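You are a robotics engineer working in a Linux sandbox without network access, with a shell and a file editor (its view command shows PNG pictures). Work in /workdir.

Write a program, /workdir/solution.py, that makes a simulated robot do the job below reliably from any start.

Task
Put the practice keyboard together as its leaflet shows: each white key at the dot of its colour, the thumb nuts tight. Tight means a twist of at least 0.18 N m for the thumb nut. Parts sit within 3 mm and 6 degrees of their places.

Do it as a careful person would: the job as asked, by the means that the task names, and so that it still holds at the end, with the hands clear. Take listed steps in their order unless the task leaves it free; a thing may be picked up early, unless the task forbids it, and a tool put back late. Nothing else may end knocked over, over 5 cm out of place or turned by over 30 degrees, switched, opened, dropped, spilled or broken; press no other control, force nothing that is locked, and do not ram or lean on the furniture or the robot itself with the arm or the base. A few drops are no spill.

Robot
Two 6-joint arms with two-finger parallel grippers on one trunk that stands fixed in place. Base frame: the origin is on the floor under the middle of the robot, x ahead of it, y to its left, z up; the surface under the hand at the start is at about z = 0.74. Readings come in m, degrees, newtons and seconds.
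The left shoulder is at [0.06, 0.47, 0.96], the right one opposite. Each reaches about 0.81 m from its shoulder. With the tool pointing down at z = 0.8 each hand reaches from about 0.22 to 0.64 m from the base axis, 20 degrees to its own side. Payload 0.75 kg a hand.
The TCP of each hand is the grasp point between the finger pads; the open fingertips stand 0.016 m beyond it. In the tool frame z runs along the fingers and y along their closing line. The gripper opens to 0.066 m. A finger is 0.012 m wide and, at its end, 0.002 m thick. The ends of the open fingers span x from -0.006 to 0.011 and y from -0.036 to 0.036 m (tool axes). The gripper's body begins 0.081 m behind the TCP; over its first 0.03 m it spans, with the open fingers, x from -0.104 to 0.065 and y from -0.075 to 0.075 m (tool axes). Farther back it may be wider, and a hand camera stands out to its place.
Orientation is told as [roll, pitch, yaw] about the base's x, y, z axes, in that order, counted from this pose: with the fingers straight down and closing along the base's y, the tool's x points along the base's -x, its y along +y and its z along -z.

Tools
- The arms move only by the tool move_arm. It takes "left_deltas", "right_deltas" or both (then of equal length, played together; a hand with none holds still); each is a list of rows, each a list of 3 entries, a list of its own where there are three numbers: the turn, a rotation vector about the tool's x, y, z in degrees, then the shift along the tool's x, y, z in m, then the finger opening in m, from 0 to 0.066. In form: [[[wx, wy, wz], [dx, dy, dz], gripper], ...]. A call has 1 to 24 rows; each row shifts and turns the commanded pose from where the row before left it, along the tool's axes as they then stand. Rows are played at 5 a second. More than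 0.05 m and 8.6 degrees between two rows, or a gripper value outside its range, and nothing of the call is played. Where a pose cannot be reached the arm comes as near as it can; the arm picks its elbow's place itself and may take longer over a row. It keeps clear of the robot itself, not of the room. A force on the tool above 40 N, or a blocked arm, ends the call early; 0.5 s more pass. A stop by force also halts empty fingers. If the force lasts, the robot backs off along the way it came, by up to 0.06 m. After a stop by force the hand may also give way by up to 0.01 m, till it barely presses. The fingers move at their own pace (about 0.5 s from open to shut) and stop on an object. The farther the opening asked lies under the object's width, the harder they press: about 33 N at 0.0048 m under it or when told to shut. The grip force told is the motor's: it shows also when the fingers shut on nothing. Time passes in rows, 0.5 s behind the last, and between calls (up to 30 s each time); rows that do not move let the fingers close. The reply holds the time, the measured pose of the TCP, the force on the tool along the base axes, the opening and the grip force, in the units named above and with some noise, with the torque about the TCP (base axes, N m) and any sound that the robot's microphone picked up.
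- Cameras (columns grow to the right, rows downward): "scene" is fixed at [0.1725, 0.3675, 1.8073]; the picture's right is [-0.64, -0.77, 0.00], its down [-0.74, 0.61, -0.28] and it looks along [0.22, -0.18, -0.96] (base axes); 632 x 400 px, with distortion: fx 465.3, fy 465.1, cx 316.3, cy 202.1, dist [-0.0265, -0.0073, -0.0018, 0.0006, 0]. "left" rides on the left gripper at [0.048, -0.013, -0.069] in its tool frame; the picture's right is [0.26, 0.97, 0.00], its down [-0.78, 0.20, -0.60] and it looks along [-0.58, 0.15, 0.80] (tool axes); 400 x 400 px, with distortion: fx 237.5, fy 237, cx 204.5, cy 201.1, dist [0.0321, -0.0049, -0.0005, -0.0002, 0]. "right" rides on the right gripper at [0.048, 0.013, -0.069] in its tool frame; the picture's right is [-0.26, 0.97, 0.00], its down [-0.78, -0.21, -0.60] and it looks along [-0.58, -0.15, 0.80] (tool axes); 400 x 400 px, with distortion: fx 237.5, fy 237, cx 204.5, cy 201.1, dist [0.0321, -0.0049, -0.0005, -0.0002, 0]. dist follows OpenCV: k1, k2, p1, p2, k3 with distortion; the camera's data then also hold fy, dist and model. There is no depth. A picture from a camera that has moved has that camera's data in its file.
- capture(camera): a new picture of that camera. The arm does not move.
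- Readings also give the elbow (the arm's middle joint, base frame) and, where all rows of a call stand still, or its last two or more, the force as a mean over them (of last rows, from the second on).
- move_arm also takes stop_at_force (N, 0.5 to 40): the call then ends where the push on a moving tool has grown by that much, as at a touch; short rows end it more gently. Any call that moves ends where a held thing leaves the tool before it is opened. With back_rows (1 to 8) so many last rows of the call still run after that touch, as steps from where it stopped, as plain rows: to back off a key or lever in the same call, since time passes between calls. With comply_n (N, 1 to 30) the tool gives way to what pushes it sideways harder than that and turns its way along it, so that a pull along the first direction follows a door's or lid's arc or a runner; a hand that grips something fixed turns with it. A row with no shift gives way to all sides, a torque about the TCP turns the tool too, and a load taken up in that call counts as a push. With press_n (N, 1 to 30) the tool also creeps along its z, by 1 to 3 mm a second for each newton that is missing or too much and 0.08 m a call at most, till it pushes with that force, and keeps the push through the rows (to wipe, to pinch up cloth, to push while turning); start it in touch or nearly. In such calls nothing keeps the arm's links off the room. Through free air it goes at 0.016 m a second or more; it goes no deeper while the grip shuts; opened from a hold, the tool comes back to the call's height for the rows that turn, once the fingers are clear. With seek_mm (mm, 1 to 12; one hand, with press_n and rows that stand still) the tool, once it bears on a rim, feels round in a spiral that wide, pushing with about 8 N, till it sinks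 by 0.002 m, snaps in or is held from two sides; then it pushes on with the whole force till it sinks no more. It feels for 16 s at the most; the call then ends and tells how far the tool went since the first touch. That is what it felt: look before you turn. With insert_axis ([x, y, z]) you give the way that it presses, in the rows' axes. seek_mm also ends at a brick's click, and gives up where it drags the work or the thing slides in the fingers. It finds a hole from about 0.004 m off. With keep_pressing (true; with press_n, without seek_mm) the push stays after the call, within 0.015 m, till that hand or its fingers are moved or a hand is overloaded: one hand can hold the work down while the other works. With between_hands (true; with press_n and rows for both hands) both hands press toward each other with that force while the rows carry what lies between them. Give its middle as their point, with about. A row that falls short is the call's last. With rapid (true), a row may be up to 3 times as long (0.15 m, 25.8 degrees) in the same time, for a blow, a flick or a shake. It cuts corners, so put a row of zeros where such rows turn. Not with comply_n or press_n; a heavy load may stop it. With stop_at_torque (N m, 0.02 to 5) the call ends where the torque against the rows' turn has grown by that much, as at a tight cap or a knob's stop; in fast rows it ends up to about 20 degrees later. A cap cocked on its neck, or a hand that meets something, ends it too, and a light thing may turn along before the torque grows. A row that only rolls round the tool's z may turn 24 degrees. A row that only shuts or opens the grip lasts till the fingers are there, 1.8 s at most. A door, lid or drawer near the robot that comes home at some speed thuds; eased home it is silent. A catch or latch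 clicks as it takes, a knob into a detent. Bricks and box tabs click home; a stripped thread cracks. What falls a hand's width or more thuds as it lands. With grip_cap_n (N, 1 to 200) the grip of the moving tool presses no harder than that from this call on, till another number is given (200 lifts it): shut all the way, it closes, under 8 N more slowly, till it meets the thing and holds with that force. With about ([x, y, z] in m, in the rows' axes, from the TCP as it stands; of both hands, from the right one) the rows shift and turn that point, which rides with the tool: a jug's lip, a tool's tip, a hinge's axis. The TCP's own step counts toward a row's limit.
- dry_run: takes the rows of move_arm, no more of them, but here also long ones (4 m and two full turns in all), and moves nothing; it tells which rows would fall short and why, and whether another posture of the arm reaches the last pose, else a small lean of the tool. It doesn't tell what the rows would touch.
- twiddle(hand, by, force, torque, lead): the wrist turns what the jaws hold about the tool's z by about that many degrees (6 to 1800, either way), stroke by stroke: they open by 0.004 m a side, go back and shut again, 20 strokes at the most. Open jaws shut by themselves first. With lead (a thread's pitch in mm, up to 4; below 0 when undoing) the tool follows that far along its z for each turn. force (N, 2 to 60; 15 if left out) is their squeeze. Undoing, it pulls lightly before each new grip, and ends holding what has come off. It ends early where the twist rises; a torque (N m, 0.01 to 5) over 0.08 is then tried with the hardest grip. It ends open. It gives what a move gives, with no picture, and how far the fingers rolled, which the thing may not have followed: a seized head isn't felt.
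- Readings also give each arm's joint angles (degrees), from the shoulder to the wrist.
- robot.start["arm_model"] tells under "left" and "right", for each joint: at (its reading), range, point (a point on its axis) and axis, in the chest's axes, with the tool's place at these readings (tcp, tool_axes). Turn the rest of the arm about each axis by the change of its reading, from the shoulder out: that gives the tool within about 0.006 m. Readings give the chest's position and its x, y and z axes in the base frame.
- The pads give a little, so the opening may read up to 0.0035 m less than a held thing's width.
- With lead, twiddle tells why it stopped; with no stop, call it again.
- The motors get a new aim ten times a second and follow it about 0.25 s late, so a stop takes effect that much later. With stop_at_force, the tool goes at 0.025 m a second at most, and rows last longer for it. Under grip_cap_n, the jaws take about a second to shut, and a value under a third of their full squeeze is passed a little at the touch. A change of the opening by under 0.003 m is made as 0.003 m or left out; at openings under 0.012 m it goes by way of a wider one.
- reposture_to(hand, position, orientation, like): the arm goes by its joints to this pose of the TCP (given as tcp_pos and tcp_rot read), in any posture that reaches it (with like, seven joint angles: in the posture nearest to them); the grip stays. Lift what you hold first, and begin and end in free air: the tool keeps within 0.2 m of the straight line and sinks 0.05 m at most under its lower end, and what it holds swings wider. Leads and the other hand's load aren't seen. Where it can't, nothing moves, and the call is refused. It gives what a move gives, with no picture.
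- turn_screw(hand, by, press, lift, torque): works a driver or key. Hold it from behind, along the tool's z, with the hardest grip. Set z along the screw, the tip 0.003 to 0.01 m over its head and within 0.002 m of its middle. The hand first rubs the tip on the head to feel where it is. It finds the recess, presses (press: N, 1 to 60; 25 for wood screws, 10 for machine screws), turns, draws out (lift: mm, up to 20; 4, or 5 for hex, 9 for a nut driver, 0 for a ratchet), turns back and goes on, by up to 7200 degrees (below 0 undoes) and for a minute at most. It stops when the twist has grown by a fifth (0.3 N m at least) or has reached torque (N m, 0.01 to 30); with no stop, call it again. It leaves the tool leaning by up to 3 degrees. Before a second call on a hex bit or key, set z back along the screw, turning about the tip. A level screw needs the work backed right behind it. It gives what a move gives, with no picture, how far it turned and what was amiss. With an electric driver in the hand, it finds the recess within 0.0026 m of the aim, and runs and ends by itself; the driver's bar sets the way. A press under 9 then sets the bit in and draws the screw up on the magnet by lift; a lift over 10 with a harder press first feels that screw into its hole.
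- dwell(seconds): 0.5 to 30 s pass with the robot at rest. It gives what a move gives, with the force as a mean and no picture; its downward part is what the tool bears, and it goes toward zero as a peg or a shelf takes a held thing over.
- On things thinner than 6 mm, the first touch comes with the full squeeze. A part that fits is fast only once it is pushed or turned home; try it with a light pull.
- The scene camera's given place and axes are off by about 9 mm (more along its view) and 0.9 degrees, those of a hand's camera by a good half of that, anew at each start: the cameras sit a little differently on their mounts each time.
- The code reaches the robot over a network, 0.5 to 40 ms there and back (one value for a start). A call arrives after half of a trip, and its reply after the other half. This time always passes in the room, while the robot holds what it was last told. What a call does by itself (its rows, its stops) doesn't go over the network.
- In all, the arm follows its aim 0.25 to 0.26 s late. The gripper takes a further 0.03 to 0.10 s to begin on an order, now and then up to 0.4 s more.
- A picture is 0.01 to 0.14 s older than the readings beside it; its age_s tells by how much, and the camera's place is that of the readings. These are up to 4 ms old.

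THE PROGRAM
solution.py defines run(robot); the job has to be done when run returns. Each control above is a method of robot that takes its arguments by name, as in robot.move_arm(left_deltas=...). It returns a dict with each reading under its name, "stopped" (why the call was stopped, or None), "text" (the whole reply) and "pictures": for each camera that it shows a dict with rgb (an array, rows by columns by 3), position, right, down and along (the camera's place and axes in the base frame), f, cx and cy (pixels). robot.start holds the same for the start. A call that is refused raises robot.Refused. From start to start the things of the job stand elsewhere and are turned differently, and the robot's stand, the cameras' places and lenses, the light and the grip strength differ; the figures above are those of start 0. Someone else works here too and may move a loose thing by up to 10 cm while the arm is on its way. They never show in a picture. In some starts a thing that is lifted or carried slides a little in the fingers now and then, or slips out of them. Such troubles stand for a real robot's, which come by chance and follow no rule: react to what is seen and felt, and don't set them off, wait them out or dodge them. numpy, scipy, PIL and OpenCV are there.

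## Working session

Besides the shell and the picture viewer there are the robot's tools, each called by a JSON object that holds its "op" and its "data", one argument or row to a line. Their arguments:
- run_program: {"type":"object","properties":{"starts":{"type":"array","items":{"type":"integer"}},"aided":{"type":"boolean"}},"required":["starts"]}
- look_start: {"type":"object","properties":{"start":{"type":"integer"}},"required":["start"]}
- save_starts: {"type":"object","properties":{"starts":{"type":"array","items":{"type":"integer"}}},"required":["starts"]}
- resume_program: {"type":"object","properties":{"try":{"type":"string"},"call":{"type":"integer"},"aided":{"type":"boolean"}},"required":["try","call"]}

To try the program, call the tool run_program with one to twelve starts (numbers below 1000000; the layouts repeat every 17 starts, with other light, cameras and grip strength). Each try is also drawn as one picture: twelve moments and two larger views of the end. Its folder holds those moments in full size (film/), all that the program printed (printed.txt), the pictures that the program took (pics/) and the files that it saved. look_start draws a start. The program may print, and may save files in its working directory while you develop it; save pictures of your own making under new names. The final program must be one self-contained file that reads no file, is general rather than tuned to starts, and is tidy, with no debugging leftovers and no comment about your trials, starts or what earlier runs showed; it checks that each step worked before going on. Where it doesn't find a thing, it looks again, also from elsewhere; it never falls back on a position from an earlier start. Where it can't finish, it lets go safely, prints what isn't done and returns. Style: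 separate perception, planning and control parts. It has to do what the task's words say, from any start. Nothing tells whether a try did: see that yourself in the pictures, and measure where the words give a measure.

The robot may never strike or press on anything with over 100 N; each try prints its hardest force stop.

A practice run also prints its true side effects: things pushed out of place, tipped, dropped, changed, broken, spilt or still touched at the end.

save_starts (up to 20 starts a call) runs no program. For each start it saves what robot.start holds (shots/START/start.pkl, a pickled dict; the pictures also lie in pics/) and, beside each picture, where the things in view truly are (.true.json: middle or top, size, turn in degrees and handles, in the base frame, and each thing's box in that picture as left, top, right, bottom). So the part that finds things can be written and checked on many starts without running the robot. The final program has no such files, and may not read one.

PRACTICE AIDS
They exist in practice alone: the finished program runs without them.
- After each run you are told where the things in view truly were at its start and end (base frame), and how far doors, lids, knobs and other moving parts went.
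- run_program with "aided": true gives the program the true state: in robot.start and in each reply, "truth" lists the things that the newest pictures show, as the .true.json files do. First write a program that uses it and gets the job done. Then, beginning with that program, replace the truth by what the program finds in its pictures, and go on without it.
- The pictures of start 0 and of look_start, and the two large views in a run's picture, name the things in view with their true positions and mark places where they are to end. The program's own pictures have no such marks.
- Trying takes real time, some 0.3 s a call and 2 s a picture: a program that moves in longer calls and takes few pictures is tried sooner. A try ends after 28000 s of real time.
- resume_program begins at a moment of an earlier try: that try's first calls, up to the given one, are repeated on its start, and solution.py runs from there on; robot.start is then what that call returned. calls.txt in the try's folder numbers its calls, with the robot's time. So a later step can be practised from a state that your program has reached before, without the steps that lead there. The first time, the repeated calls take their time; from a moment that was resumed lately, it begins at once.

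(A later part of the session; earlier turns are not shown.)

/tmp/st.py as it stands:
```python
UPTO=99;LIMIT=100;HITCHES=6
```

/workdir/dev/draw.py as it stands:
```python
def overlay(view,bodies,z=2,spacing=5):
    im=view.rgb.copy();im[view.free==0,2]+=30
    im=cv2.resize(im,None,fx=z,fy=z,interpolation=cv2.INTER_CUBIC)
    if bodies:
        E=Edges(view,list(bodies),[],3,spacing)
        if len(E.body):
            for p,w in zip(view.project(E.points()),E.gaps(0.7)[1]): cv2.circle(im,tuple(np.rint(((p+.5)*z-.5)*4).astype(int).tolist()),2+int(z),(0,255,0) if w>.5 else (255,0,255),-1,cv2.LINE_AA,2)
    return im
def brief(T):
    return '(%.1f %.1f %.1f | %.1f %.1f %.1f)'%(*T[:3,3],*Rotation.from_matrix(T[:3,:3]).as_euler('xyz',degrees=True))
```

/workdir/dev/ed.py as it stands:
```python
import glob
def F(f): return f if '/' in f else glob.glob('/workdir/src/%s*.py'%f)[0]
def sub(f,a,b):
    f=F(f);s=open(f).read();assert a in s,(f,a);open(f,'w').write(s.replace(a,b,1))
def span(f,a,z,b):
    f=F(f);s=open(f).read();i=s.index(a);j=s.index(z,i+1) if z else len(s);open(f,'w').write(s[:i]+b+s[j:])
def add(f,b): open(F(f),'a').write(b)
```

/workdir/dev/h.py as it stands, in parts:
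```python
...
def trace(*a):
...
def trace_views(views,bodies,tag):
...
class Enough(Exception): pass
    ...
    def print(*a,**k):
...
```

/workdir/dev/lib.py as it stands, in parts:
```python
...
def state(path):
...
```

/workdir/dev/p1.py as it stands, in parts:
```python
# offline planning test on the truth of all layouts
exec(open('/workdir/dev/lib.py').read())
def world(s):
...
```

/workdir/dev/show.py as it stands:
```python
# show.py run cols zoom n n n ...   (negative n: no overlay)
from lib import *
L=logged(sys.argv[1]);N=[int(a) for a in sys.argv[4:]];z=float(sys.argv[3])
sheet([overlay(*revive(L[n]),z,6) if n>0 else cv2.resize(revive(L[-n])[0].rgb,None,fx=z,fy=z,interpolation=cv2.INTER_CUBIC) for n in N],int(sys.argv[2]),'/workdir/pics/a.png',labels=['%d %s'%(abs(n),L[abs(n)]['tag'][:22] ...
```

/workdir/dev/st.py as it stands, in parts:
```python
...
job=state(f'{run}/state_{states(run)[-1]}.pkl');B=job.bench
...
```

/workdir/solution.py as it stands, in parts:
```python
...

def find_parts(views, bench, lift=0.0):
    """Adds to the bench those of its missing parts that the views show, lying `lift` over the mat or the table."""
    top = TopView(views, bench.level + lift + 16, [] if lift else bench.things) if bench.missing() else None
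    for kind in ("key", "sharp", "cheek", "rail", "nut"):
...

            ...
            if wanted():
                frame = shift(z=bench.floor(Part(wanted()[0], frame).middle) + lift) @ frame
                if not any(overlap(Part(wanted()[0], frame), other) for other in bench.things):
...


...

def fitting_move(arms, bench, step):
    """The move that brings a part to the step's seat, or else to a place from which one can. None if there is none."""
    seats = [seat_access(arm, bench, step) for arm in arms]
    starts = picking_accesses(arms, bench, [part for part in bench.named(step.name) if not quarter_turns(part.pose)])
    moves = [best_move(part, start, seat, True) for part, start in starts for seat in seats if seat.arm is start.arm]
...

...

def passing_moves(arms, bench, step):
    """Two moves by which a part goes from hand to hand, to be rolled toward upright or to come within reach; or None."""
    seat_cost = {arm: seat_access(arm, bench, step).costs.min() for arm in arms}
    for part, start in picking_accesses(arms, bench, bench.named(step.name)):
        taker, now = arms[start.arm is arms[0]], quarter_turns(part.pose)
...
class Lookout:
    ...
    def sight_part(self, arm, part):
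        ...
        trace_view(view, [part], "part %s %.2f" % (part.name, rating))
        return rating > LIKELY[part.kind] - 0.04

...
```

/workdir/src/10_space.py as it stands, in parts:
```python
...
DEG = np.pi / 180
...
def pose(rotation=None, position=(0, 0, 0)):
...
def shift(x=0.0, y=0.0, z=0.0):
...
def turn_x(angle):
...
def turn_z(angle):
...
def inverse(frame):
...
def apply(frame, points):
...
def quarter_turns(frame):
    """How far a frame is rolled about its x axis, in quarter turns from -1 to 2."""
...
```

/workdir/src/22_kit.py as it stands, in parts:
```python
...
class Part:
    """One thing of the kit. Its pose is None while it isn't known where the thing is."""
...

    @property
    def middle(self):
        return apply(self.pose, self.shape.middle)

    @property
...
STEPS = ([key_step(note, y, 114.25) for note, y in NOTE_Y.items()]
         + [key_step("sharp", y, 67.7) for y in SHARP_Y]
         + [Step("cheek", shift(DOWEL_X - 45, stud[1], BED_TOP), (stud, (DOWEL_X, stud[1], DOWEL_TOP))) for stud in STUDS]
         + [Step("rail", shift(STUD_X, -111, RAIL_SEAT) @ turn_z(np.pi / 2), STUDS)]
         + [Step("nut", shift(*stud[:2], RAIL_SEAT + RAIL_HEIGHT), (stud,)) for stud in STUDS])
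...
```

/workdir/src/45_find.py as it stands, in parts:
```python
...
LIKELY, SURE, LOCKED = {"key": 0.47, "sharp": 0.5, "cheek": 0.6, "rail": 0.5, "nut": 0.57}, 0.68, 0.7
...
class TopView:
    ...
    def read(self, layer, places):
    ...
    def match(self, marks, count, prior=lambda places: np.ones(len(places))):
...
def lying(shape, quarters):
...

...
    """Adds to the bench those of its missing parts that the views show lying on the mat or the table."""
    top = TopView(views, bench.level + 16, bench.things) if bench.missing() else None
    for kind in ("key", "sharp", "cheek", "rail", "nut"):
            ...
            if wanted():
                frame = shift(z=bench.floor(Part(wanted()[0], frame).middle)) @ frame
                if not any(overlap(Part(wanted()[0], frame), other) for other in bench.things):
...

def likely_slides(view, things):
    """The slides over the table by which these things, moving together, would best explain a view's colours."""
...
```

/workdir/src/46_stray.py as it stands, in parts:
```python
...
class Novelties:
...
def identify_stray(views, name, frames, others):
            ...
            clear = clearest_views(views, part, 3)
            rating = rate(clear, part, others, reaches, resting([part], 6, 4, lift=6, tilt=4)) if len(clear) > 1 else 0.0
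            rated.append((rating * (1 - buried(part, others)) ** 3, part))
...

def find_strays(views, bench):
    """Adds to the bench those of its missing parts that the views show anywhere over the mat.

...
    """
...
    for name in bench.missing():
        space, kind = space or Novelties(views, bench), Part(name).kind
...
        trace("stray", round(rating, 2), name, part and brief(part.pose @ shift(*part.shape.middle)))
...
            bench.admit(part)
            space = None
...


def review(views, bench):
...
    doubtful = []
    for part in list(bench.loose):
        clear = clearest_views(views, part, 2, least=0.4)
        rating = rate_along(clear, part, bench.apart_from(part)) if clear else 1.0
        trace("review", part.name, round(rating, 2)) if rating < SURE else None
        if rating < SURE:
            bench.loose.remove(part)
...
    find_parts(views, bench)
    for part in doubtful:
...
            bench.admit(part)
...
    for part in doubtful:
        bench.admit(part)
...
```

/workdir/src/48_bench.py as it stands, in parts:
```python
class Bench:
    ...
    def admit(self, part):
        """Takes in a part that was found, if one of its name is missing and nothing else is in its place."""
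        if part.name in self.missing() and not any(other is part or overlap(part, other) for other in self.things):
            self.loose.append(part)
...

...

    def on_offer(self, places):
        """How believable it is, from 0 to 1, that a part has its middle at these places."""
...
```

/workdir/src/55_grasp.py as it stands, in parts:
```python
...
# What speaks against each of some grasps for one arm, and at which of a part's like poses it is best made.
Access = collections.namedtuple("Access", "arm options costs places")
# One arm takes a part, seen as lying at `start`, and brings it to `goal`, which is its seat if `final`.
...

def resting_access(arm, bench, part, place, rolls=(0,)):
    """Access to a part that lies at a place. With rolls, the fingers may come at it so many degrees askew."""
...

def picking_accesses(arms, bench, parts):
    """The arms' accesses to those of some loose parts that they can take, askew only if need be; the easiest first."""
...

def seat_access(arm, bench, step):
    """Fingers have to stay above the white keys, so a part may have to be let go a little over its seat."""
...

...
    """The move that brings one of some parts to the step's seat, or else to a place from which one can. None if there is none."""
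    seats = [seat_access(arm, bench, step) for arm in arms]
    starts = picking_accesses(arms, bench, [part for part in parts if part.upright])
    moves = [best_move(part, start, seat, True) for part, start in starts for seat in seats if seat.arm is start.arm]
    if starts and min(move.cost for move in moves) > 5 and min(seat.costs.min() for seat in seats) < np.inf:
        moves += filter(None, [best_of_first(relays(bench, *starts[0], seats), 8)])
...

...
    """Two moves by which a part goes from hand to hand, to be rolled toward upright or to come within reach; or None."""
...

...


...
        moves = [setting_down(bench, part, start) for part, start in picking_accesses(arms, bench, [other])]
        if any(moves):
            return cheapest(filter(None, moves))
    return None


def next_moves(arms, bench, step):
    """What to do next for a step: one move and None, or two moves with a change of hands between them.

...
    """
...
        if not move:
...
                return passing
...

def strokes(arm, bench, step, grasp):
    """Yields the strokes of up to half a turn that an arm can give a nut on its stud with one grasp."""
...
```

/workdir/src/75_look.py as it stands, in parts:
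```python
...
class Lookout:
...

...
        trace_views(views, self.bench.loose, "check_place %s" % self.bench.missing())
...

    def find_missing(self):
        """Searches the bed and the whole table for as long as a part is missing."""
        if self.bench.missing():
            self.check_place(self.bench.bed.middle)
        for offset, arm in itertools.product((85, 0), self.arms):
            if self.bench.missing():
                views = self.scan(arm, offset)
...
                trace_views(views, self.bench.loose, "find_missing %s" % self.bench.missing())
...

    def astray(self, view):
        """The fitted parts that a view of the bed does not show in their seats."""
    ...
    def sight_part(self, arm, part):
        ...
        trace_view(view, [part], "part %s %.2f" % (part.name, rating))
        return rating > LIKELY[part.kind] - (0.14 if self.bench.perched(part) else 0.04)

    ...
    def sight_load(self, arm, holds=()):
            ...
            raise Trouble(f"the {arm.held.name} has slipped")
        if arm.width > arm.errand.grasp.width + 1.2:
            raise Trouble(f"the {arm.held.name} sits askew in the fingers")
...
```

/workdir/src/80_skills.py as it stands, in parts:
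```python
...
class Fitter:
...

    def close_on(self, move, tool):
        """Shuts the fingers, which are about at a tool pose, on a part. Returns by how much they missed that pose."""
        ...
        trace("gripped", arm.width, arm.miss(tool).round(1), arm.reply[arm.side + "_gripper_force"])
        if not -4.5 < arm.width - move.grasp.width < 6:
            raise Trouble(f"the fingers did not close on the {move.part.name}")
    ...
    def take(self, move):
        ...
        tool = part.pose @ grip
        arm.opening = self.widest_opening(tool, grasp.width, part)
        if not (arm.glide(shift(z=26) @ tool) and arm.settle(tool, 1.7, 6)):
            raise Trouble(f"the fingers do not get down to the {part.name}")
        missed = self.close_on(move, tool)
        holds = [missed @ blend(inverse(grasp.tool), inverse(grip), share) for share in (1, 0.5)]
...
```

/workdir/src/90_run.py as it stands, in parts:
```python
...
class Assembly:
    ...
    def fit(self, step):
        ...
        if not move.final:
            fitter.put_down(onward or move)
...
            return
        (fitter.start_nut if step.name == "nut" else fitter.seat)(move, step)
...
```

View /workdir/pics/a.png

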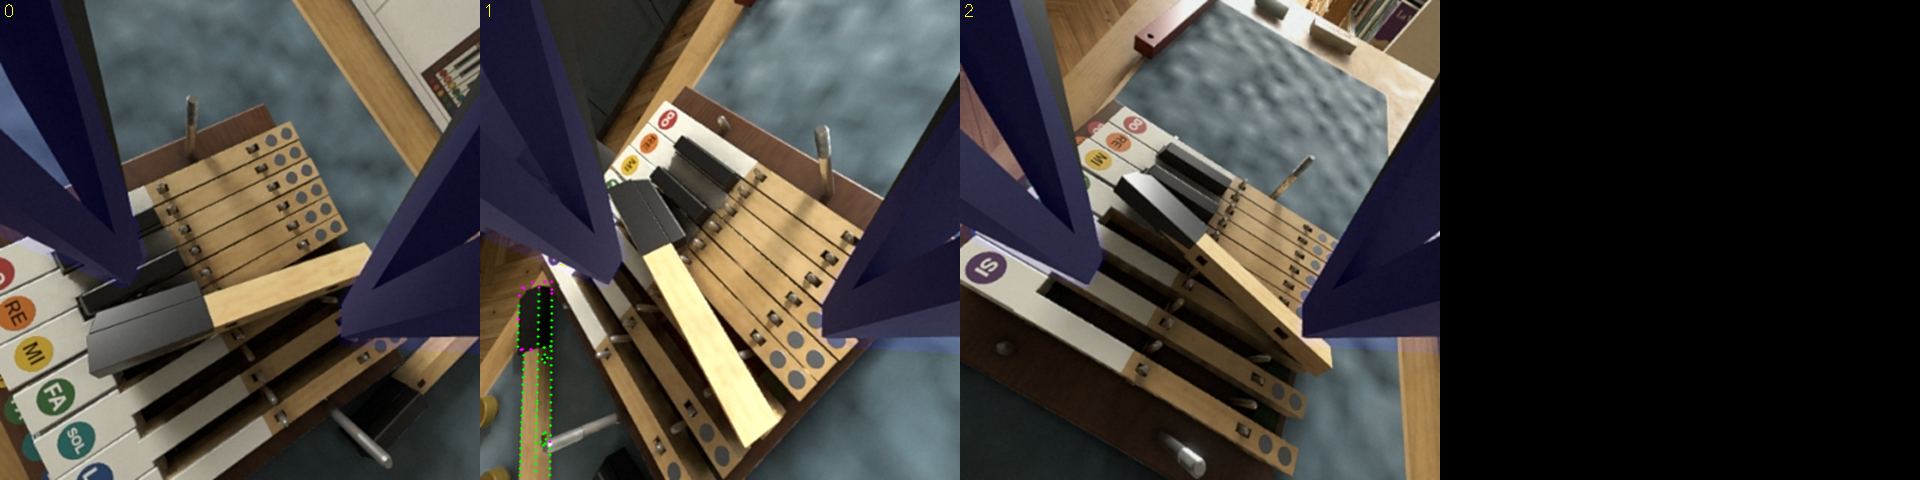

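```bash
cd /workdir && cat > /tmp/e.py <<'EOF'
import sys; sys.path.insert(0,'/workdir/dev')
from ed import *
sub('46','tilt=4)) if clear else 0.0','tilt=4)) if len(clear) > 1 else 0.0')
span('46','def find_strays',None,'''def find_strays(views, bench):
    """Adds to the bench those of its missing parts that the views show anywhere over the mat.

    Returns the places at which there seems to be one, but not surely.
    """
    space, hints = None, []
    for name in bench.missing():
        space, kind = space or Novelties(views, bench), Part(name).kind
        frames = space.match(kind, 6)
        rating, part = identify_stray(views, name, frames, bench.things)
        trace("stray", round(rating, 2), name, part and brief(part.pose @ shift(*part.shape.middle)))
        if rating > LIKELY[kind] - 0.08:
            bench.admit(part)
            space = None
        if frames and rating < SURE:
            hints.append((part if rating > 0.3 else Part(name, frames[0])).middle)
    return hints


def review(views, bench):
    """Checks the loose parts that the views should show, and looks for those that are gone. Returns places of doubt."""
    doubtful = []
    for part in list(bench.loose):
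        clear = clearest_views(views, part, 2, least=0.4)
        rating = rate_along(clear, part, bench.apart_from(part)) if clear else 1.0
        trace("review", part.name, round(rating, 2)) if rating < SURE else None
        if rating < SURE:
            bench.loose.remove(part)
            doubtful += [part] * int(rating > LIKELY[part.kind] - 0.08 * bench.perched(part))
    find_parts(views, bench)
    for part in doubtful:
        if not bench.perched(part):
            bench.admit(part)
    hints = find_strays(views, bench)
    for part in doubtful:
        bench.admit(part)
    return hints

''')
span('45','def review(','def likely_slides','')
sub('45','def find_parts(views, bench, lift=0.0):','def find_parts(views, bench):')
sub('45','show, lying `lift` over the mat','show lying on the mat')
sub('45','bench.level + lift + 16, [] if lift else bench.things','bench.level + 16, bench.things')
sub('45','.middle) + lift) @ frame','.middle)) @ frame')
sub('48','''    def on_offer(''','''    def perched(self, part):
        """Whether a loose part lies on or leans against something else."""
        flat = apply(lying(part.shape, quarter_turns(part.pose)), part.shape.middle)[2]
        return part.middle[2] > self.level + flat + 7

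    def on_offer(''')
sub('48','''if part.name in self.missing() and not any(''','''if part.name in self.missing() and not any(other is part or ''')
sub('22','''    @property
    def lowest(self):''','''    @property
    def upright(self):
        return self.pose[2, 2] > 0.7 if self.kind == "nut" else not quarter_turns(self.pose)

    @property
    def lowest(self):''')
span('75','    def check_place(','    def astray(','''    def check_place(self, place, again=True):
        """Looks closely at the loose parts around a place, and once more where that leaves a doubt."""
        views = self.look_over(np.r_[place[:2], min(place[2], self.bench.level + 40)], 3, 240)
        hints = review(views, self.bench)
        trace_views(views, self.bench.loose, "check_place %s" % self.bench.missing())
        if again and hints:
            self.check_place(hints[0], again=False)

    def find_missing(self):
        """Searches the bed and the whole table for as long as a part is missing."""
        if self.bench.missing():
            self.check_place(self.bench.bed.middle)
        for offset, arm in itertools.product((85, 0), self.arms):
            if self.bench.missing():
                views = self.scan(arm, offset)
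                hints = review(views, self.bench)
                trace_views(views, self.bench.loose, "find_missing %s" % self.bench.missing())
                for place in hints:
                    self.check_place(place, again=False)

''')
sub('75','LIKELY[part.kind] - 0.04','LIKELY[part.kind] - (0.14 if self.bench.perched(part) else 0.04)')
sub('55','''def fitting_move(arms, bench, step):
    """The move that brings a part to the''','''def fitting_move(arms, bench, step, parts):
    """The move that brings one of some parts to the''')
sub('55','[part for part in bench.named(step.name) if not quarter_turns(part.pose)]','[part for part in parts if part.upright]')
sub('55','def passing_moves(arms, bench, step):','def passing_moves(arms, bench, step, parts):')
sub('55','picking_accesses(arms, bench, bench.named(step.name)):','picking_accesses(arms, bench, parts):')
span('55','def clearing_move(','def strokes(','''def tumbles(arm, bench, nut):
    """Yields moves that take an overturned nut by its rim, and set it down up to a quarter turn nearer to upright."""
    axis, others, knurl = nut.pose[:3, 2], bench.apart_from(nut), (0, 0, 8.7)
    bearings = math.atan2(axis[1], axis[0]) + np.arange(0, 360, 20 if axis[2] < -0.95 else 180) * DEG
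    places = [place @ turn_z(angle * DEG) for place in itertools.islice(free_places(bench, nut, [arm]), 0, 12, 3) for angle in range(0, 360, 45)]
    for lean in (43, 35, 18, 0, -18, -30, -42):
        tools = [shift(*apply(nut.pose, knurl)) @ turn_z(bearing) @ tool_at(0, -3.8, lean, np.pi) for bearing in bearings]
        options = [Grasp(inverse(nut.pose) @ tool, 26, 0.0, 0.0) for tool in tools]
        start = access(arm, options, [(nut.pose, 0)], others, bench.floor(nut.middle))
        for index in np.argsort(start.costs)[:2] if start.costs.min() < np.inf else ():
            held = [Part("nut", tool_at(0, 0, new_lean, np.pi) @ inverse(options[index].tool)) for new_lean in (43, 35, -30, -42)]
            goals = [(place @ shift(*-part.middle[:2], 0.5 - part.lowest) @ part.pose, math.acos(0.999 * part.pose[2, 2]) / (6 * DEG))
                     for place in places for part in held]
            only = start._replace(options=[options[index]], costs=start.costs[[index]])
            yield best_move(nut, only, access(arm, only.options, goals, others, bench.level))


def clearing_move(arms, bench, wanted, within):
    """The move that takes away the nearest other loose part within a distance of some wanted ones; None if there is none."""
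    gaps = {part: room(apply(part.pose, part.shape.edge_point[::8]), wanted, 0) for part in bench.loose if part.name != wanted[0].name}
    for other in sorted((part for part in gaps if gaps[part] < within), key=gaps.get):
        moves = [setting_down(bench, part, start) for part, start in picking_accesses(arms, bench, [other])]
        if any(moves):
            return cheapest(filter(None, moves))
    return None


def next_moves(arms, bench, step):
    """What to do next for a step: one move and None, or two moves with a change of hands between them.

    What lies on the step's seat or on top of other things is taken first.
    """
    parts, seated = bench.named(step.name), Part(step.name, bench.bed.pose @ step.seat)
    move = clearing_move(arms, bench, [seated], 3)
    for choice in filter(None, ([part for part in parts if bench.perched(part)], parts)):
        if not move:
            move = fitting_move(arms, bench, step, choice)
            if step.name == "nut":
                move = move or cheapest(move for nut in choice if not nut.upright for arm in arms for move in tumbles(arm, bench, nut))
            elif (not move or move.cost > 12) and (passing := passing_moves(arms, bench, step, choice)):
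                return passing
    return move or clearing_move(arms, bench, [seated] + parts, 16), None


''')
sub('90','''            fitter.put_down(onward or move)
''','''            fitter.put_down(onward or move)
            if move.part.kind == "nut":
                self.lookout.check_place(move.part.middle)
''')
EOF
python3 /tmp/e.py; cat >> dev/st.py <<'EOF'
step=STEPS[len(B.fitted)];t=time.time()
for m in next_moves(job.arms,B,step): m and print(m.arm.side,round(m.cost,1),m.part.middle,brief(m.grasp.tool),brief(m.goal),m.final,time.time()-t)
EOF
cd dev; python3 st.py 033_start109 170 3 | tail -3; sed -n '5,60p' ../src/50_plan.py
```

```text
Support(share=np.float64(0.6997428993933121), count=73, crosswise=np.float64(0.7282318438423592)) 0.68
left -1.8 [480.77  17.03 806.74] (88.2 -13.5 9.0 | 90.0 0.0 155.0) (481.8 10.1 919.9 | -45.0 0.0 180.0) False 0.6767241954803467
right 1.9 [480.77  17.03 806.74] (148.0 0.0 24.0 | 180.0 0.0 180.0) (529.1 -280.9 749.0 | 0.0 0.0 178.8) False 0.677117109298706

TRUNK = Shape([box("anything", (100, 166), (-800, 800), (700, 866))])
HIGH_ENOUGH = 108.0
PIN_ROWS = np.array([(x, y, top - down) for x, top in ((BALANCE_X, BALANCE_TOP), (GUIDE_X, GUIDE_TOP))
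                     for y in np.linspace(PIN_Y[0], PIN_Y[-1], 45) for down in (1, 8)])


def vantages(kinematics, target, level, distances):
    """Yields (joints, direction of view) for hand poses from which the camera sees a target well."""
    aim = kinematics.mount @ turn_x(12 * DEG)
    points, _ = hand_points(WIDE_OPEN)
    for yaw, pitch, roll in itertools.product(range(0, 360, 30), (-15, 5, 25), (-20, 0, 20)):
        turn = turn_z(yaw * DEG) @ turn_y(pitch * DEG) @ turn_x(roll * DEG) @ FINGERS_DOWN
        extent = apply(turn, points)
        for distance in distances:
            tool = shift(*(target - apply(turn @ aim, (0, 0, distance)))) @ turn
            low, high = extent.min(0) + tool[:3, 3], extent.max(0) + tool[:3, 3]
            joints = kinematics.joints(tool, 5)
            if joints is not None and low[2] > level + HIGH_ENOUGH + 35 * (low[0] < 200) and high[0] < 690:
                yield joints, (turn @ aim)[:3, 2]


def best_vantage(kinematics, now, target, level, distances, used=()):
    """The joints for a steep look at a target, near the present ones and unlike the directions already used."""
    def cost(option):
        joints, direction = option
        likeness = sum(max(0.0, 0.5 - np.linalg.norm(direction - other)) for other in used)
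        return 4 * (1 + direction[2]) + 0.5 * direction[1] + 0.15 * np.abs(joints - now).max() + 3 * likeness

    return min(vantages(kinematics, target, level, distances), key=cost, default=(None, None))


def varied_vantages(kinematics, targets, level, count):
    """Joints for looks at targets from postures that differ as much as possible."""
    options = [joints for target in targets for joints, direction in vantages(kinematics, target, level, (210, 290))
               if direction[2] < -0.62]
    chosen = options[:1]
    while 0 < len(chosen) < min(count, len(options)):
        apart = (np.array(options)[:, None] - chosen) * (3, 1.5, 1, 1.5, 1.5, 0.5)
        chosen.append(options[np.linalg.norm(apart, axis=2).min(1).argmax()])
    return sorted(chosen, key=lambda joints: joints[5])


def room(points, things, floor, spare=0.0):
    """The least distance from points, less what each should have to spare, to things, the table and the trunk."""
    spare = np.broadcast_to(spare, len(points))
    least = (np.minimum(points[:, 2] - floor, TRUNK.gaps(points)) - spare).min()
    for thing in things:
        local = apply(inverse(thing.pose), points)
        near = (np.abs(local - thing.shape.middle) < thing.shape.size / 2 + 16).all(1)
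        if near.any():
            least = min(least, (thing.shape.gaps(local[near]) - spare[near]).min())
    return least


def hand_room(tool, opening, things, floor):
```

```bash
cd /workdir && grep "find rail" runs/033_start106/trace.txt | head -3 | cut -c1-120; awk '$1>=560 && $1<=604' runs/033_start106/trace.txt | grep -v "astray\| load$\|STATE" | cut -c1-130 | head -40; echo; grep "find rail" runs/033_start110/trace.txt | head -2 | cut -c1-120;  awk '$1>=489 && $1<=545' runs/033_start110/trace.txt | grep -v "astray\| load$\|STATE\| bed 0" | cut -c1-130 | head -28
```

```text
65 112s find rail 0.96 0.63 rail (227.6 -12.7 753.3 | -21.4 3.2 96.4)
65 112s find rail 0.95 0.61 rail (227.0 -12.4 751.7 | 15.0 -2.4 -83.9)
65 112s find rail 0.86 0.43 rail (230.7 -34.4 755.9 | 21.8 0.1 -85.3)
562 986s seated [[0.79, 1.3]] 0.79 (-0.3 0.1 -1.3 | 1.0 -0.1 -0.2)
562 986s v213 seated
562 986s STEP rail rail right True False 7.4 (48.9 0.0 20.9 | 180.0 35.0 180.0)
564 997s v215 part rail 0.60
568 1002s gripped 26.4 [-0.4  0.3 -0.8] 32.5
569 1002s load rail 0.44 (2.0 4.0 -0.7 | 11.8 0.2 -8.3) 26.4
569 1002s HITCH fit the rail is not where it was
573 1014s v217 check_bed True (446.7 -6.9 748.7 | -0.0 -0.0 -0.8)
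579 1023s review nut 0.66
579 1023s find nut 0.99 0.67 nut (324.9 -231.6 755.6 | 0.0 -0.0 16.0)
579 1023s find nut 0.82 0.66 nut (323.9 -231.6 755.8 | 0.0 -0.0 172.5)
579 1023s find nut 0.82 0.0 None None
579 1023s find nut 0.74 0.66 nut (324.2 -230.3 756.1 | 0.0 0.0 56.3)
579 1023s find nut 0.71 0.34 nut (223.1 -142.1 745.6 | -19.5 -0.2 149.0)
579 1023s v218 check_place []
579 1023s STEP rail rail right True False 5.2 (51.6 0.0 21.0 | 180.0 24.0 180.0)
581 1034s v221 part rail 0.58
584 1039s gripped 27.400000000000002 [ 1.2 -0.4  0.6] 33.2
585 1039s load rail 0.27 (9.7 0.9 -0.1 | 0.0 -22.8 -0.1) 27.400000000000002
585 1039s HITCH fit the rail is not where it was
589 1052s v223 check_bed True (446.4 -6.7 748.7 | -0.0 -0.0 -0.8)
595 1062s review rail 0.21
595 1062s find rail 0.92 0.68 rail (226.9 -11.9 753.6 | -23.7 2.4 94.1)
595 1062s v224 check_place []
595 1062s HITCH fit no hand can get at the rail
597 1070s v227 check_bed True (446.7 -6.7 748.7 | -0.0 -0.0 -0.8)
603 1080s review nut 0.67
603 1080s find nut 0.99 0.67 nut (323.6 -232.0 755.7 | -0.0 0.0 16.6)
603 1080s find nut 0.83 0.66 nut (322.6 -231.9 755.9 | 0.0 -0.0 -171.8)
603 1080s find nut 0.82 0.0 None None
603 1080s find nut 0.74 0.66 nut (323.6 -233.6 755.3 | 0.0 0.0 60.2)
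603 1080s find nut 0.71 0.28 nut (221.9 -159.1 746.8 | -0.0 0.0 0.4)
603 1080s v228 check_place []
603 1080s HITCH fit no hand can get at the rail

65 116s find rail 0.96 0.59 rail (216.6 93.2 754.6 | 15.7 2.1 -98.3)
65 116s find rail 0.93 0.6 rail (211.5 92.0 744.9 | -14.3 -0.5 82.5)
490 814s seated [[0.83, 1.04]] 0.83 (-0.1 0.2 -1.0 | 0.4 -0.6 0.2)
490 814s v197 seated
490 814s HITCH fit no hand can get at the rail
494 829s v199 check_bed True (436.9 22.1 750.3 | 0.0 -0.0 0.7)
500 839s review rail 0.42
500 839s find rail 0.84 0.62 rail (216.8 96.9 754.1 | -15.7 -2.3 81.9)
500 839s find rail 0.82 0.61 rail (216.7 96.4 754.5 | 15.8 3.0 -98.2)
500 839s find rail 0.77 0.29 rail (223.5 142.2 757.7 | 15.8 2.5 -98.2)
500 839s find rail 0.69 0.36 rail (224.4 151.0 755.0 | -16.6 -1.5 82.1)
500 839s find rail 0.68 0.23 rail (212.0 59.7 754.4 | -15.5 -1.8 82.1)
500 839s v200 check_place []
500 839s STEP rail rail left True False 6.5 (171.9 0.0 21.0 | 180.0 30.0 0.0)
503 854s v203 part rail 0.73
508 861s gripped 26.700000000000003 [-0.8  0.8 -1.3] 31.9
509 861s load rail 0.59 (0.7 -3.6 -0.3 | -12.2 -0.0 7.6) 26.700000000000003
511 864s load rail 0.74 (0.1 0.1 -0.0 | -0.0 -0.3 0.1) 26.700000000000003
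511 864s HITCH fit the rail sits askew in the fingers
515 876s v206 check_bed True (436.5 22.5 750.3 | 0.0 -0.0 0.6)
518 887s load rail 0.72 (-0.0 -0.2 -0.4 | -0.1 0.5 -0.0) 26.700000000000003
530 907s review rail 0.65
530 907s find rail 0.99 0.69 rail (267.5 319.2 756.7 | 4.0 -0.5 90.6)
530 907s v208 check_place []
530 907s STEP rail rail left True False 2.7 (168.0 0.0 20.6 | 180.0 15.0 0.0)
532 912s v211 part rail 0.76
535 917s gripped 23.099999999999998 [-0.1  0.6  0.3] 31.5
536 917s load rail 0.91 (0.3 -0.2 -0.1 | 0.1 -0.3 -0.4) 23.099999999999998
538 919s load rail 0.92 (0.0 -0.1 0.2 | -0.0 -0.1 0.0) 23.099999999999998
540 923s load rail 0.9 (-0.0 0.1 0.1 | -0.0 0.1 0.0) 23.099999999999998
```

```bash
cd /workdir && python3 dev/show.py 033_start106 4 1.1 215 216 222 224; sed -n '60,113p' src/50_plan.py; sed -n '5,38p' src/32_hand.py
```

```text
def hand_room(tool, opening, things, floor):
    points, spare = hand_points(round(opening))
    pin_rows = [apply(inverse(tool) @ thing.pose, PIN_ROWS) for thing in things if thing.name == "bed"]
    return min([room(apply(tool, points), things, floor, spare)] + [finger_gaps(row, opening).min() - 3 for row in pin_rows])


def raised(kinematics, joints, height):
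    """Joints that hold the hand so much higher, drawn in toward the shoulder as far as that needs."""
    tool = shift(z=height) @ kinematics.tool(joints)
    inward = unit((kinematics.shoulder - wrist_of(tool)) * (1, 1, 0))
    options = (kinematics.joints(shift(*inward * draw) @ tool) for draw in range(0, 200, 10))
    return next((option for option in options if option is not None), joints)


def above(kinematics, tool, height):
    """Joints that hold the hand at a height over a tool pose; None if that pose is out of reach."""
    joints = kinematics.joints(tool)
    return None if joints is None else raised(kinematics, joints, height)


def circling(rows):
    """For each row of a searching move, the share of the way done and a point of one round that ends in the middle."""
    shares = np.arange(1, rows + 1) / rows
    return zip(shares, np.column_stack([np.cos(8 * shares), np.sin(8 * shares)]) * (shares < 0.85)[:, None])


def crisscross(rows, bearing):
    """For each row of a searching move, the share of the way done and a point of strokes through the middle."""
    shares = np.arange(1, rows + 1) / rows
    ways = np.column_stack([np.cos(bearing + np.pi * shares), np.sin(bearing + np.pi * shares)])
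    return zip(shares, ways * np.sin(6 * np.pi * shares)[:, None])


def wiggle(rows):
    """For each row of a searching move, the share of the way done and a point of a circling that swells and dies away."""
    shares = np.arange(1, rows + 1) / rows
    sways = np.column_stack([np.cos(5 * np.pi * shares), np.sin(5 * np.pi * shares)])
    return zip(shares, sways * np.interp(shares, (0, 0.2, 0.5, 0.8, 0.95), (0, 0.3, 1, 1, 0))[:, None])


def way_over(kinematics, start, end, load, ceiling):
    """Stations in joint space between two postures that keep the hand, and its load's points, above a ceiling."""
    points = np.vstack([hand_points(WIDE_OPEN)[0][::3], load])

    def lack(joints):
        spots = apply(kinematics.tool(joints), points)
        return (np.where(spots[:, 0] < 185, TRUNK.bounds[1, 2] + 15, ceiling) - spots[:, 2]).max()

    for extra in range(0, 150, 15):
        stations = [raised(kinematics, joints, max(lack(joints) + extra, 0)) for joints in (start, end)]
        if max(lack(joints) for joints in np.linspace(*stations, 12)) < 6:
            break
    return stations + [end]

HAND_BLOCKS = (((35, 68), (-30, 30), (-111, -62)), ((-35, 35), (-75, 75), (-111, -81)),
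               ((-106, -35), (-25, 25), (-140, -92)), ((-30, 30), (-35, 35), (-220, -111)))


def finger_slice(z, opening, side):
    """The two opposite corners of a cut through one finger."""
    left, right, thickness = (np.interp(-z, -FINGER[:, 0], FINGER[:, k]) for k in (1, 2, 3))
    pad = opening / 2 + PAD_GIVE
    return (left, right), (side * pad, side * (pad + thickness)), (z, z)


def finger_gaps(points, opening):
    """How far points in the tool's frame are from the fingers."""
    x, y, z = points.T
    (left, right), (inner, outer), _ = finger_slice(z, opening, 1)
    beyond = np.array([np.maximum(left - x, x - right), np.maximum(inner - abs(y), abs(y) - outer), z - FINGER[0, 0]])
    return np.linalg.norm(np.maximum(beyond, 0), axis=0)


def box_skin(spans, spacing):
    """Points all over the faces of a box."""
    axes = [np.linspace(low, high, int(np.ceil(abs(high - low) / spacing)) + 1) for low, high in spans]
    grid = np.array(list(itertools.product(*axes)))
    return grid[((grid == grid[0]) | (grid == grid[-1])).any(1)]


@functools.lru_cache(maxsize=None)
def hand_points(opening):
    """Points on the hand, and how much more room than the fingertips each of them should be given."""
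    fingers = [box_skin(finger_slice(z, opening, side), 4 if z > -10 else 9)
               for z in (15, 11, 7, 2, -4, -12, -21, -30, -39, -48, -59, -70) for side in (-1, 1)]
    points = np.concatenate(fingers + [box_skin(spans, 16) for spans in HAND_BLOCKS])
    return points, np.interp(-points[:, 2], (-15, 0, 60, 80), (0, 0.5, 4, 7))
```

View /workdir/pics/a.png

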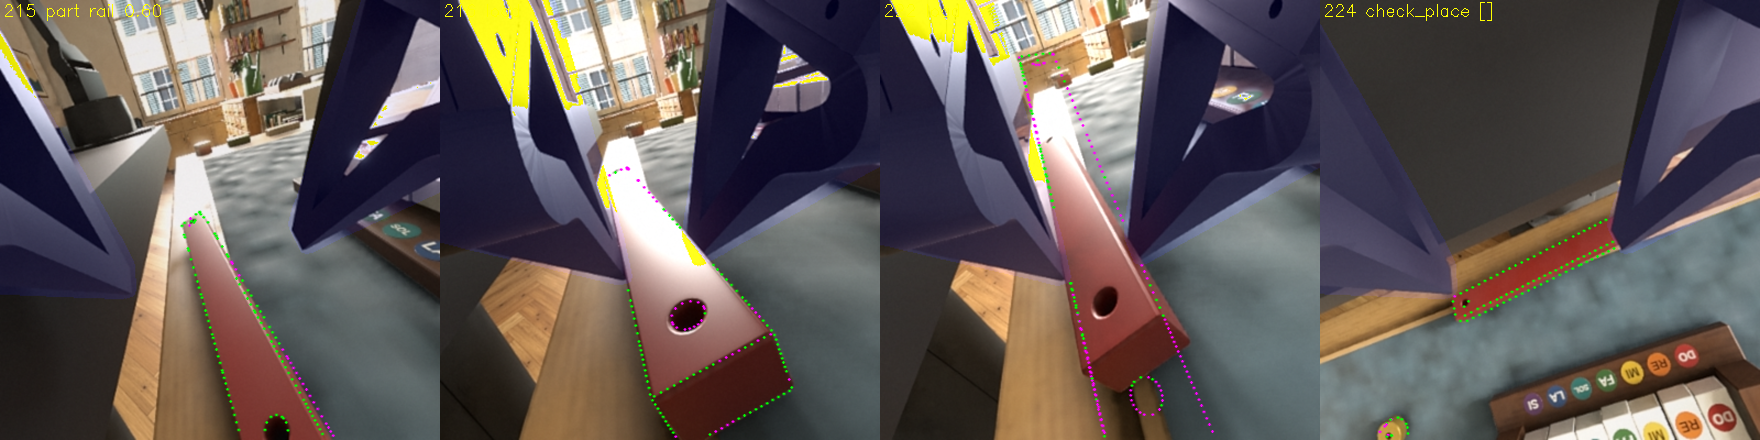

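```bash
cd /workdir && cat > /tmp/e.py <<'EOF'
import sys; sys.path.insert(0,'/workdir/dev')
from ed import *
sub('55','''Access = collections.namedtuple("Access", "arm options costs places")''','''Access = collections.namedtuple("Access", "arm options costs places askew", defaults=[False])''')
span('55','def resting_access(','def seat_access(','''def resting_access(arm, bench, part, place, askew=False):
    """Access to a part that lies at a place. Askew, the fingers take it by its edges, and may touch what it lies on."""
    middle, quarters = shift(*part.shape.middle), quarter_turns(place)
    places = [(place @ turn @ middle @ turn_x(roll * DEG) @ inverse(middle), abs(roll) / 10)
              for turn in symmetries(part.name)[:1 if quarters else None] for roll in (range(-42, 43, 7) if askew else [0])]
    floor = bench.floor(apply(place, part.shape.middle)) - 4 * askew
    return access(arm, grasps(part.name, quarters), places, bench.apart_from(part), floor, 3 + askew)._replace(askew=askew)


def picking_accesses(arms, bench, parts):
    """The arms' accesses to those of some loose parts that they can take, askew only if need be; the easiest first."""
    for askew in (False, True):
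        found = [(part, resting_access(arm, bench, part, part.pose, askew)) for part in parts for arm in arms]
        found = [(part, start) for part, start in found if start.costs.min() < np.inf]
        if found:
            return sorted(found, key=lambda entry: (entry[1].costs + [grasp.strain for grasp in entry[1].options]).min())
    return []


''')
sub('55','''    moves = [best_move(part, start, seat, True) for part, start in starts for seat in seats if seat.arm is start.arm]
    if starts and min(move.cost for move in moves) > 5 and''','''    moves = [best_move(part, start, seats[arms.index(start.arm)], True) for part, start in starts if not start.askew]
    if starts and all(move.cost > 5 for move in moves) and''')
sub('80','def close_on(self, move, tool):','def close_on(self, move, tool, wider=0.0):')
sub('80','arm.width - move.grasp.width < 6:','arm.width - move.grasp.width < 6 + wider:')
sub('80','''        arm.opening = self.widest_opening(tool, grasp.width, part)
''','''        wider = 10 * np.abs(grip - grasp.tool)[:3, 1].max()
        arm.opening = self.widest_opening(tool, grasp.width + wider, part)
''')
sub('80','missed = self.close_on(move, tool)','missed = self.close_on(move, tool, wider)')
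sub('75','if arm.width > arm.errand.grasp.width + 1.2:','if arm.errand.final and arm.width > arm.errand.grasp.width + 1.2:')
EOF
python3 /tmp/e.py; cat > /tmp/t.py <<'EOF'
exec(open('/workdir/dev/lib.py').read())
for p in ('033_start106/state_562.pkl','033_start106/state_603.pkl','033_start110/state_490.pkl','033_start110/state_500.pkl'):
    job=state(p);B=job.bench;t=time.time()
    for m in next_moves(job.arms,B,STEPS[len(B.fitted)]): m and print(m.arm.side,round(m.cost,1),brief(inverse(m.part.pose)@m.start),brief(m.grasp.tool),brief(m.goal),m.final,time.time()-t)
EOF
python3 /tmp/t.py; grep -h " load [a-z]" runs/033_*/trace.txt | awk '{b=int($5*20)/20; h[b]++} END{for(k in h) print k,h[k]}' | sort -n | tr '\n' ';'; grep " load [a-z]" runs/033_*/trace.txt | awk '$5<0.58' | cut -c10-130 | head -20
```

```text
right 7.9 (0.0 4.6 1.4 | 35.0 0.0 0.0) (102.2 0.0 18.5 | 180.0 -24.0 -0.0) (278.7 -144.7 748.7 | 0.0 0.0 88.6) False 5.484870672225952
right 8.4 (0.0 4.6 1.4 | 35.0 0.0 0.0) (71.6 0.0 21.0 | 180.0 24.0 180.0) (278.7 -144.7 748.7 | 0.0 0.0 88.6) False 5.713590383529663
left 7.7 (222.0 4.6 1.4 | -35.0 0.0 180.0) (102.2 0.0 18.5 | 180.0 -24.0 -0.0) (267.9 140.8 750.3 | 0.0 0.0 -89.7) False 4.8451807498931885
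0.25 2;0.4 1;0.45 1;0.5 6;0.55 3;0.6 12;0.65 17;0.7 50;0.75 140;0.8 237;0.85 482;0.9 451;0.95 88;start106/trace.txt:569 1002s load rail 0.44 (2.0 4.0 -0.7 | 11.8 0.2 -8.3) 26.4
start106/trace.txt:585 1039s load rail 0.27 (9.7 0.9 -0.1 | 0.0 -22.8 -0.1) 27.400000000000002
start109/trace.txt:444 802s load sharp 0.5 (-5.8 0.4 0.8 | -0.7 -17.2 -0.6) 9.9
start109/trace.txt:642 1301s load sharp 0.46 (-3.3 -0.4 -0.1 | -0.3 13.9 0.5) 11.4
start109/trace.txt:643 1301s load sharp 0.5 (0.0 -0.4 -0.3 | -0.3 1.9 0.9) 11.4
start109/trace.txt:644 1301s load sharp 0.5 (-0.0 -0.7 -0.1 | -0.3 1.5 1.1) 11.4
start109/trace.txt:645 1301s load sharp 0.52 (-0.0 -0.9 -0.1 | -0.6 -0.2 1.0) 11.4
start109/trace.txt:646 1301s load sharp 0.52 (-0.0 -0.9 -0.0 | -0.6 -0.4 0.9) 11.4
start111/trace.txt:71 147s load do 0.26 (1.4 -0.1 -0.7 | 0.7 -0.4 -0.8) 12.200000000000001
start111/trace.txt:560 1000s load cheek 0.5 (6.3 0.3 2.9 | -0.8 -0.3 0.1) 24.5
```

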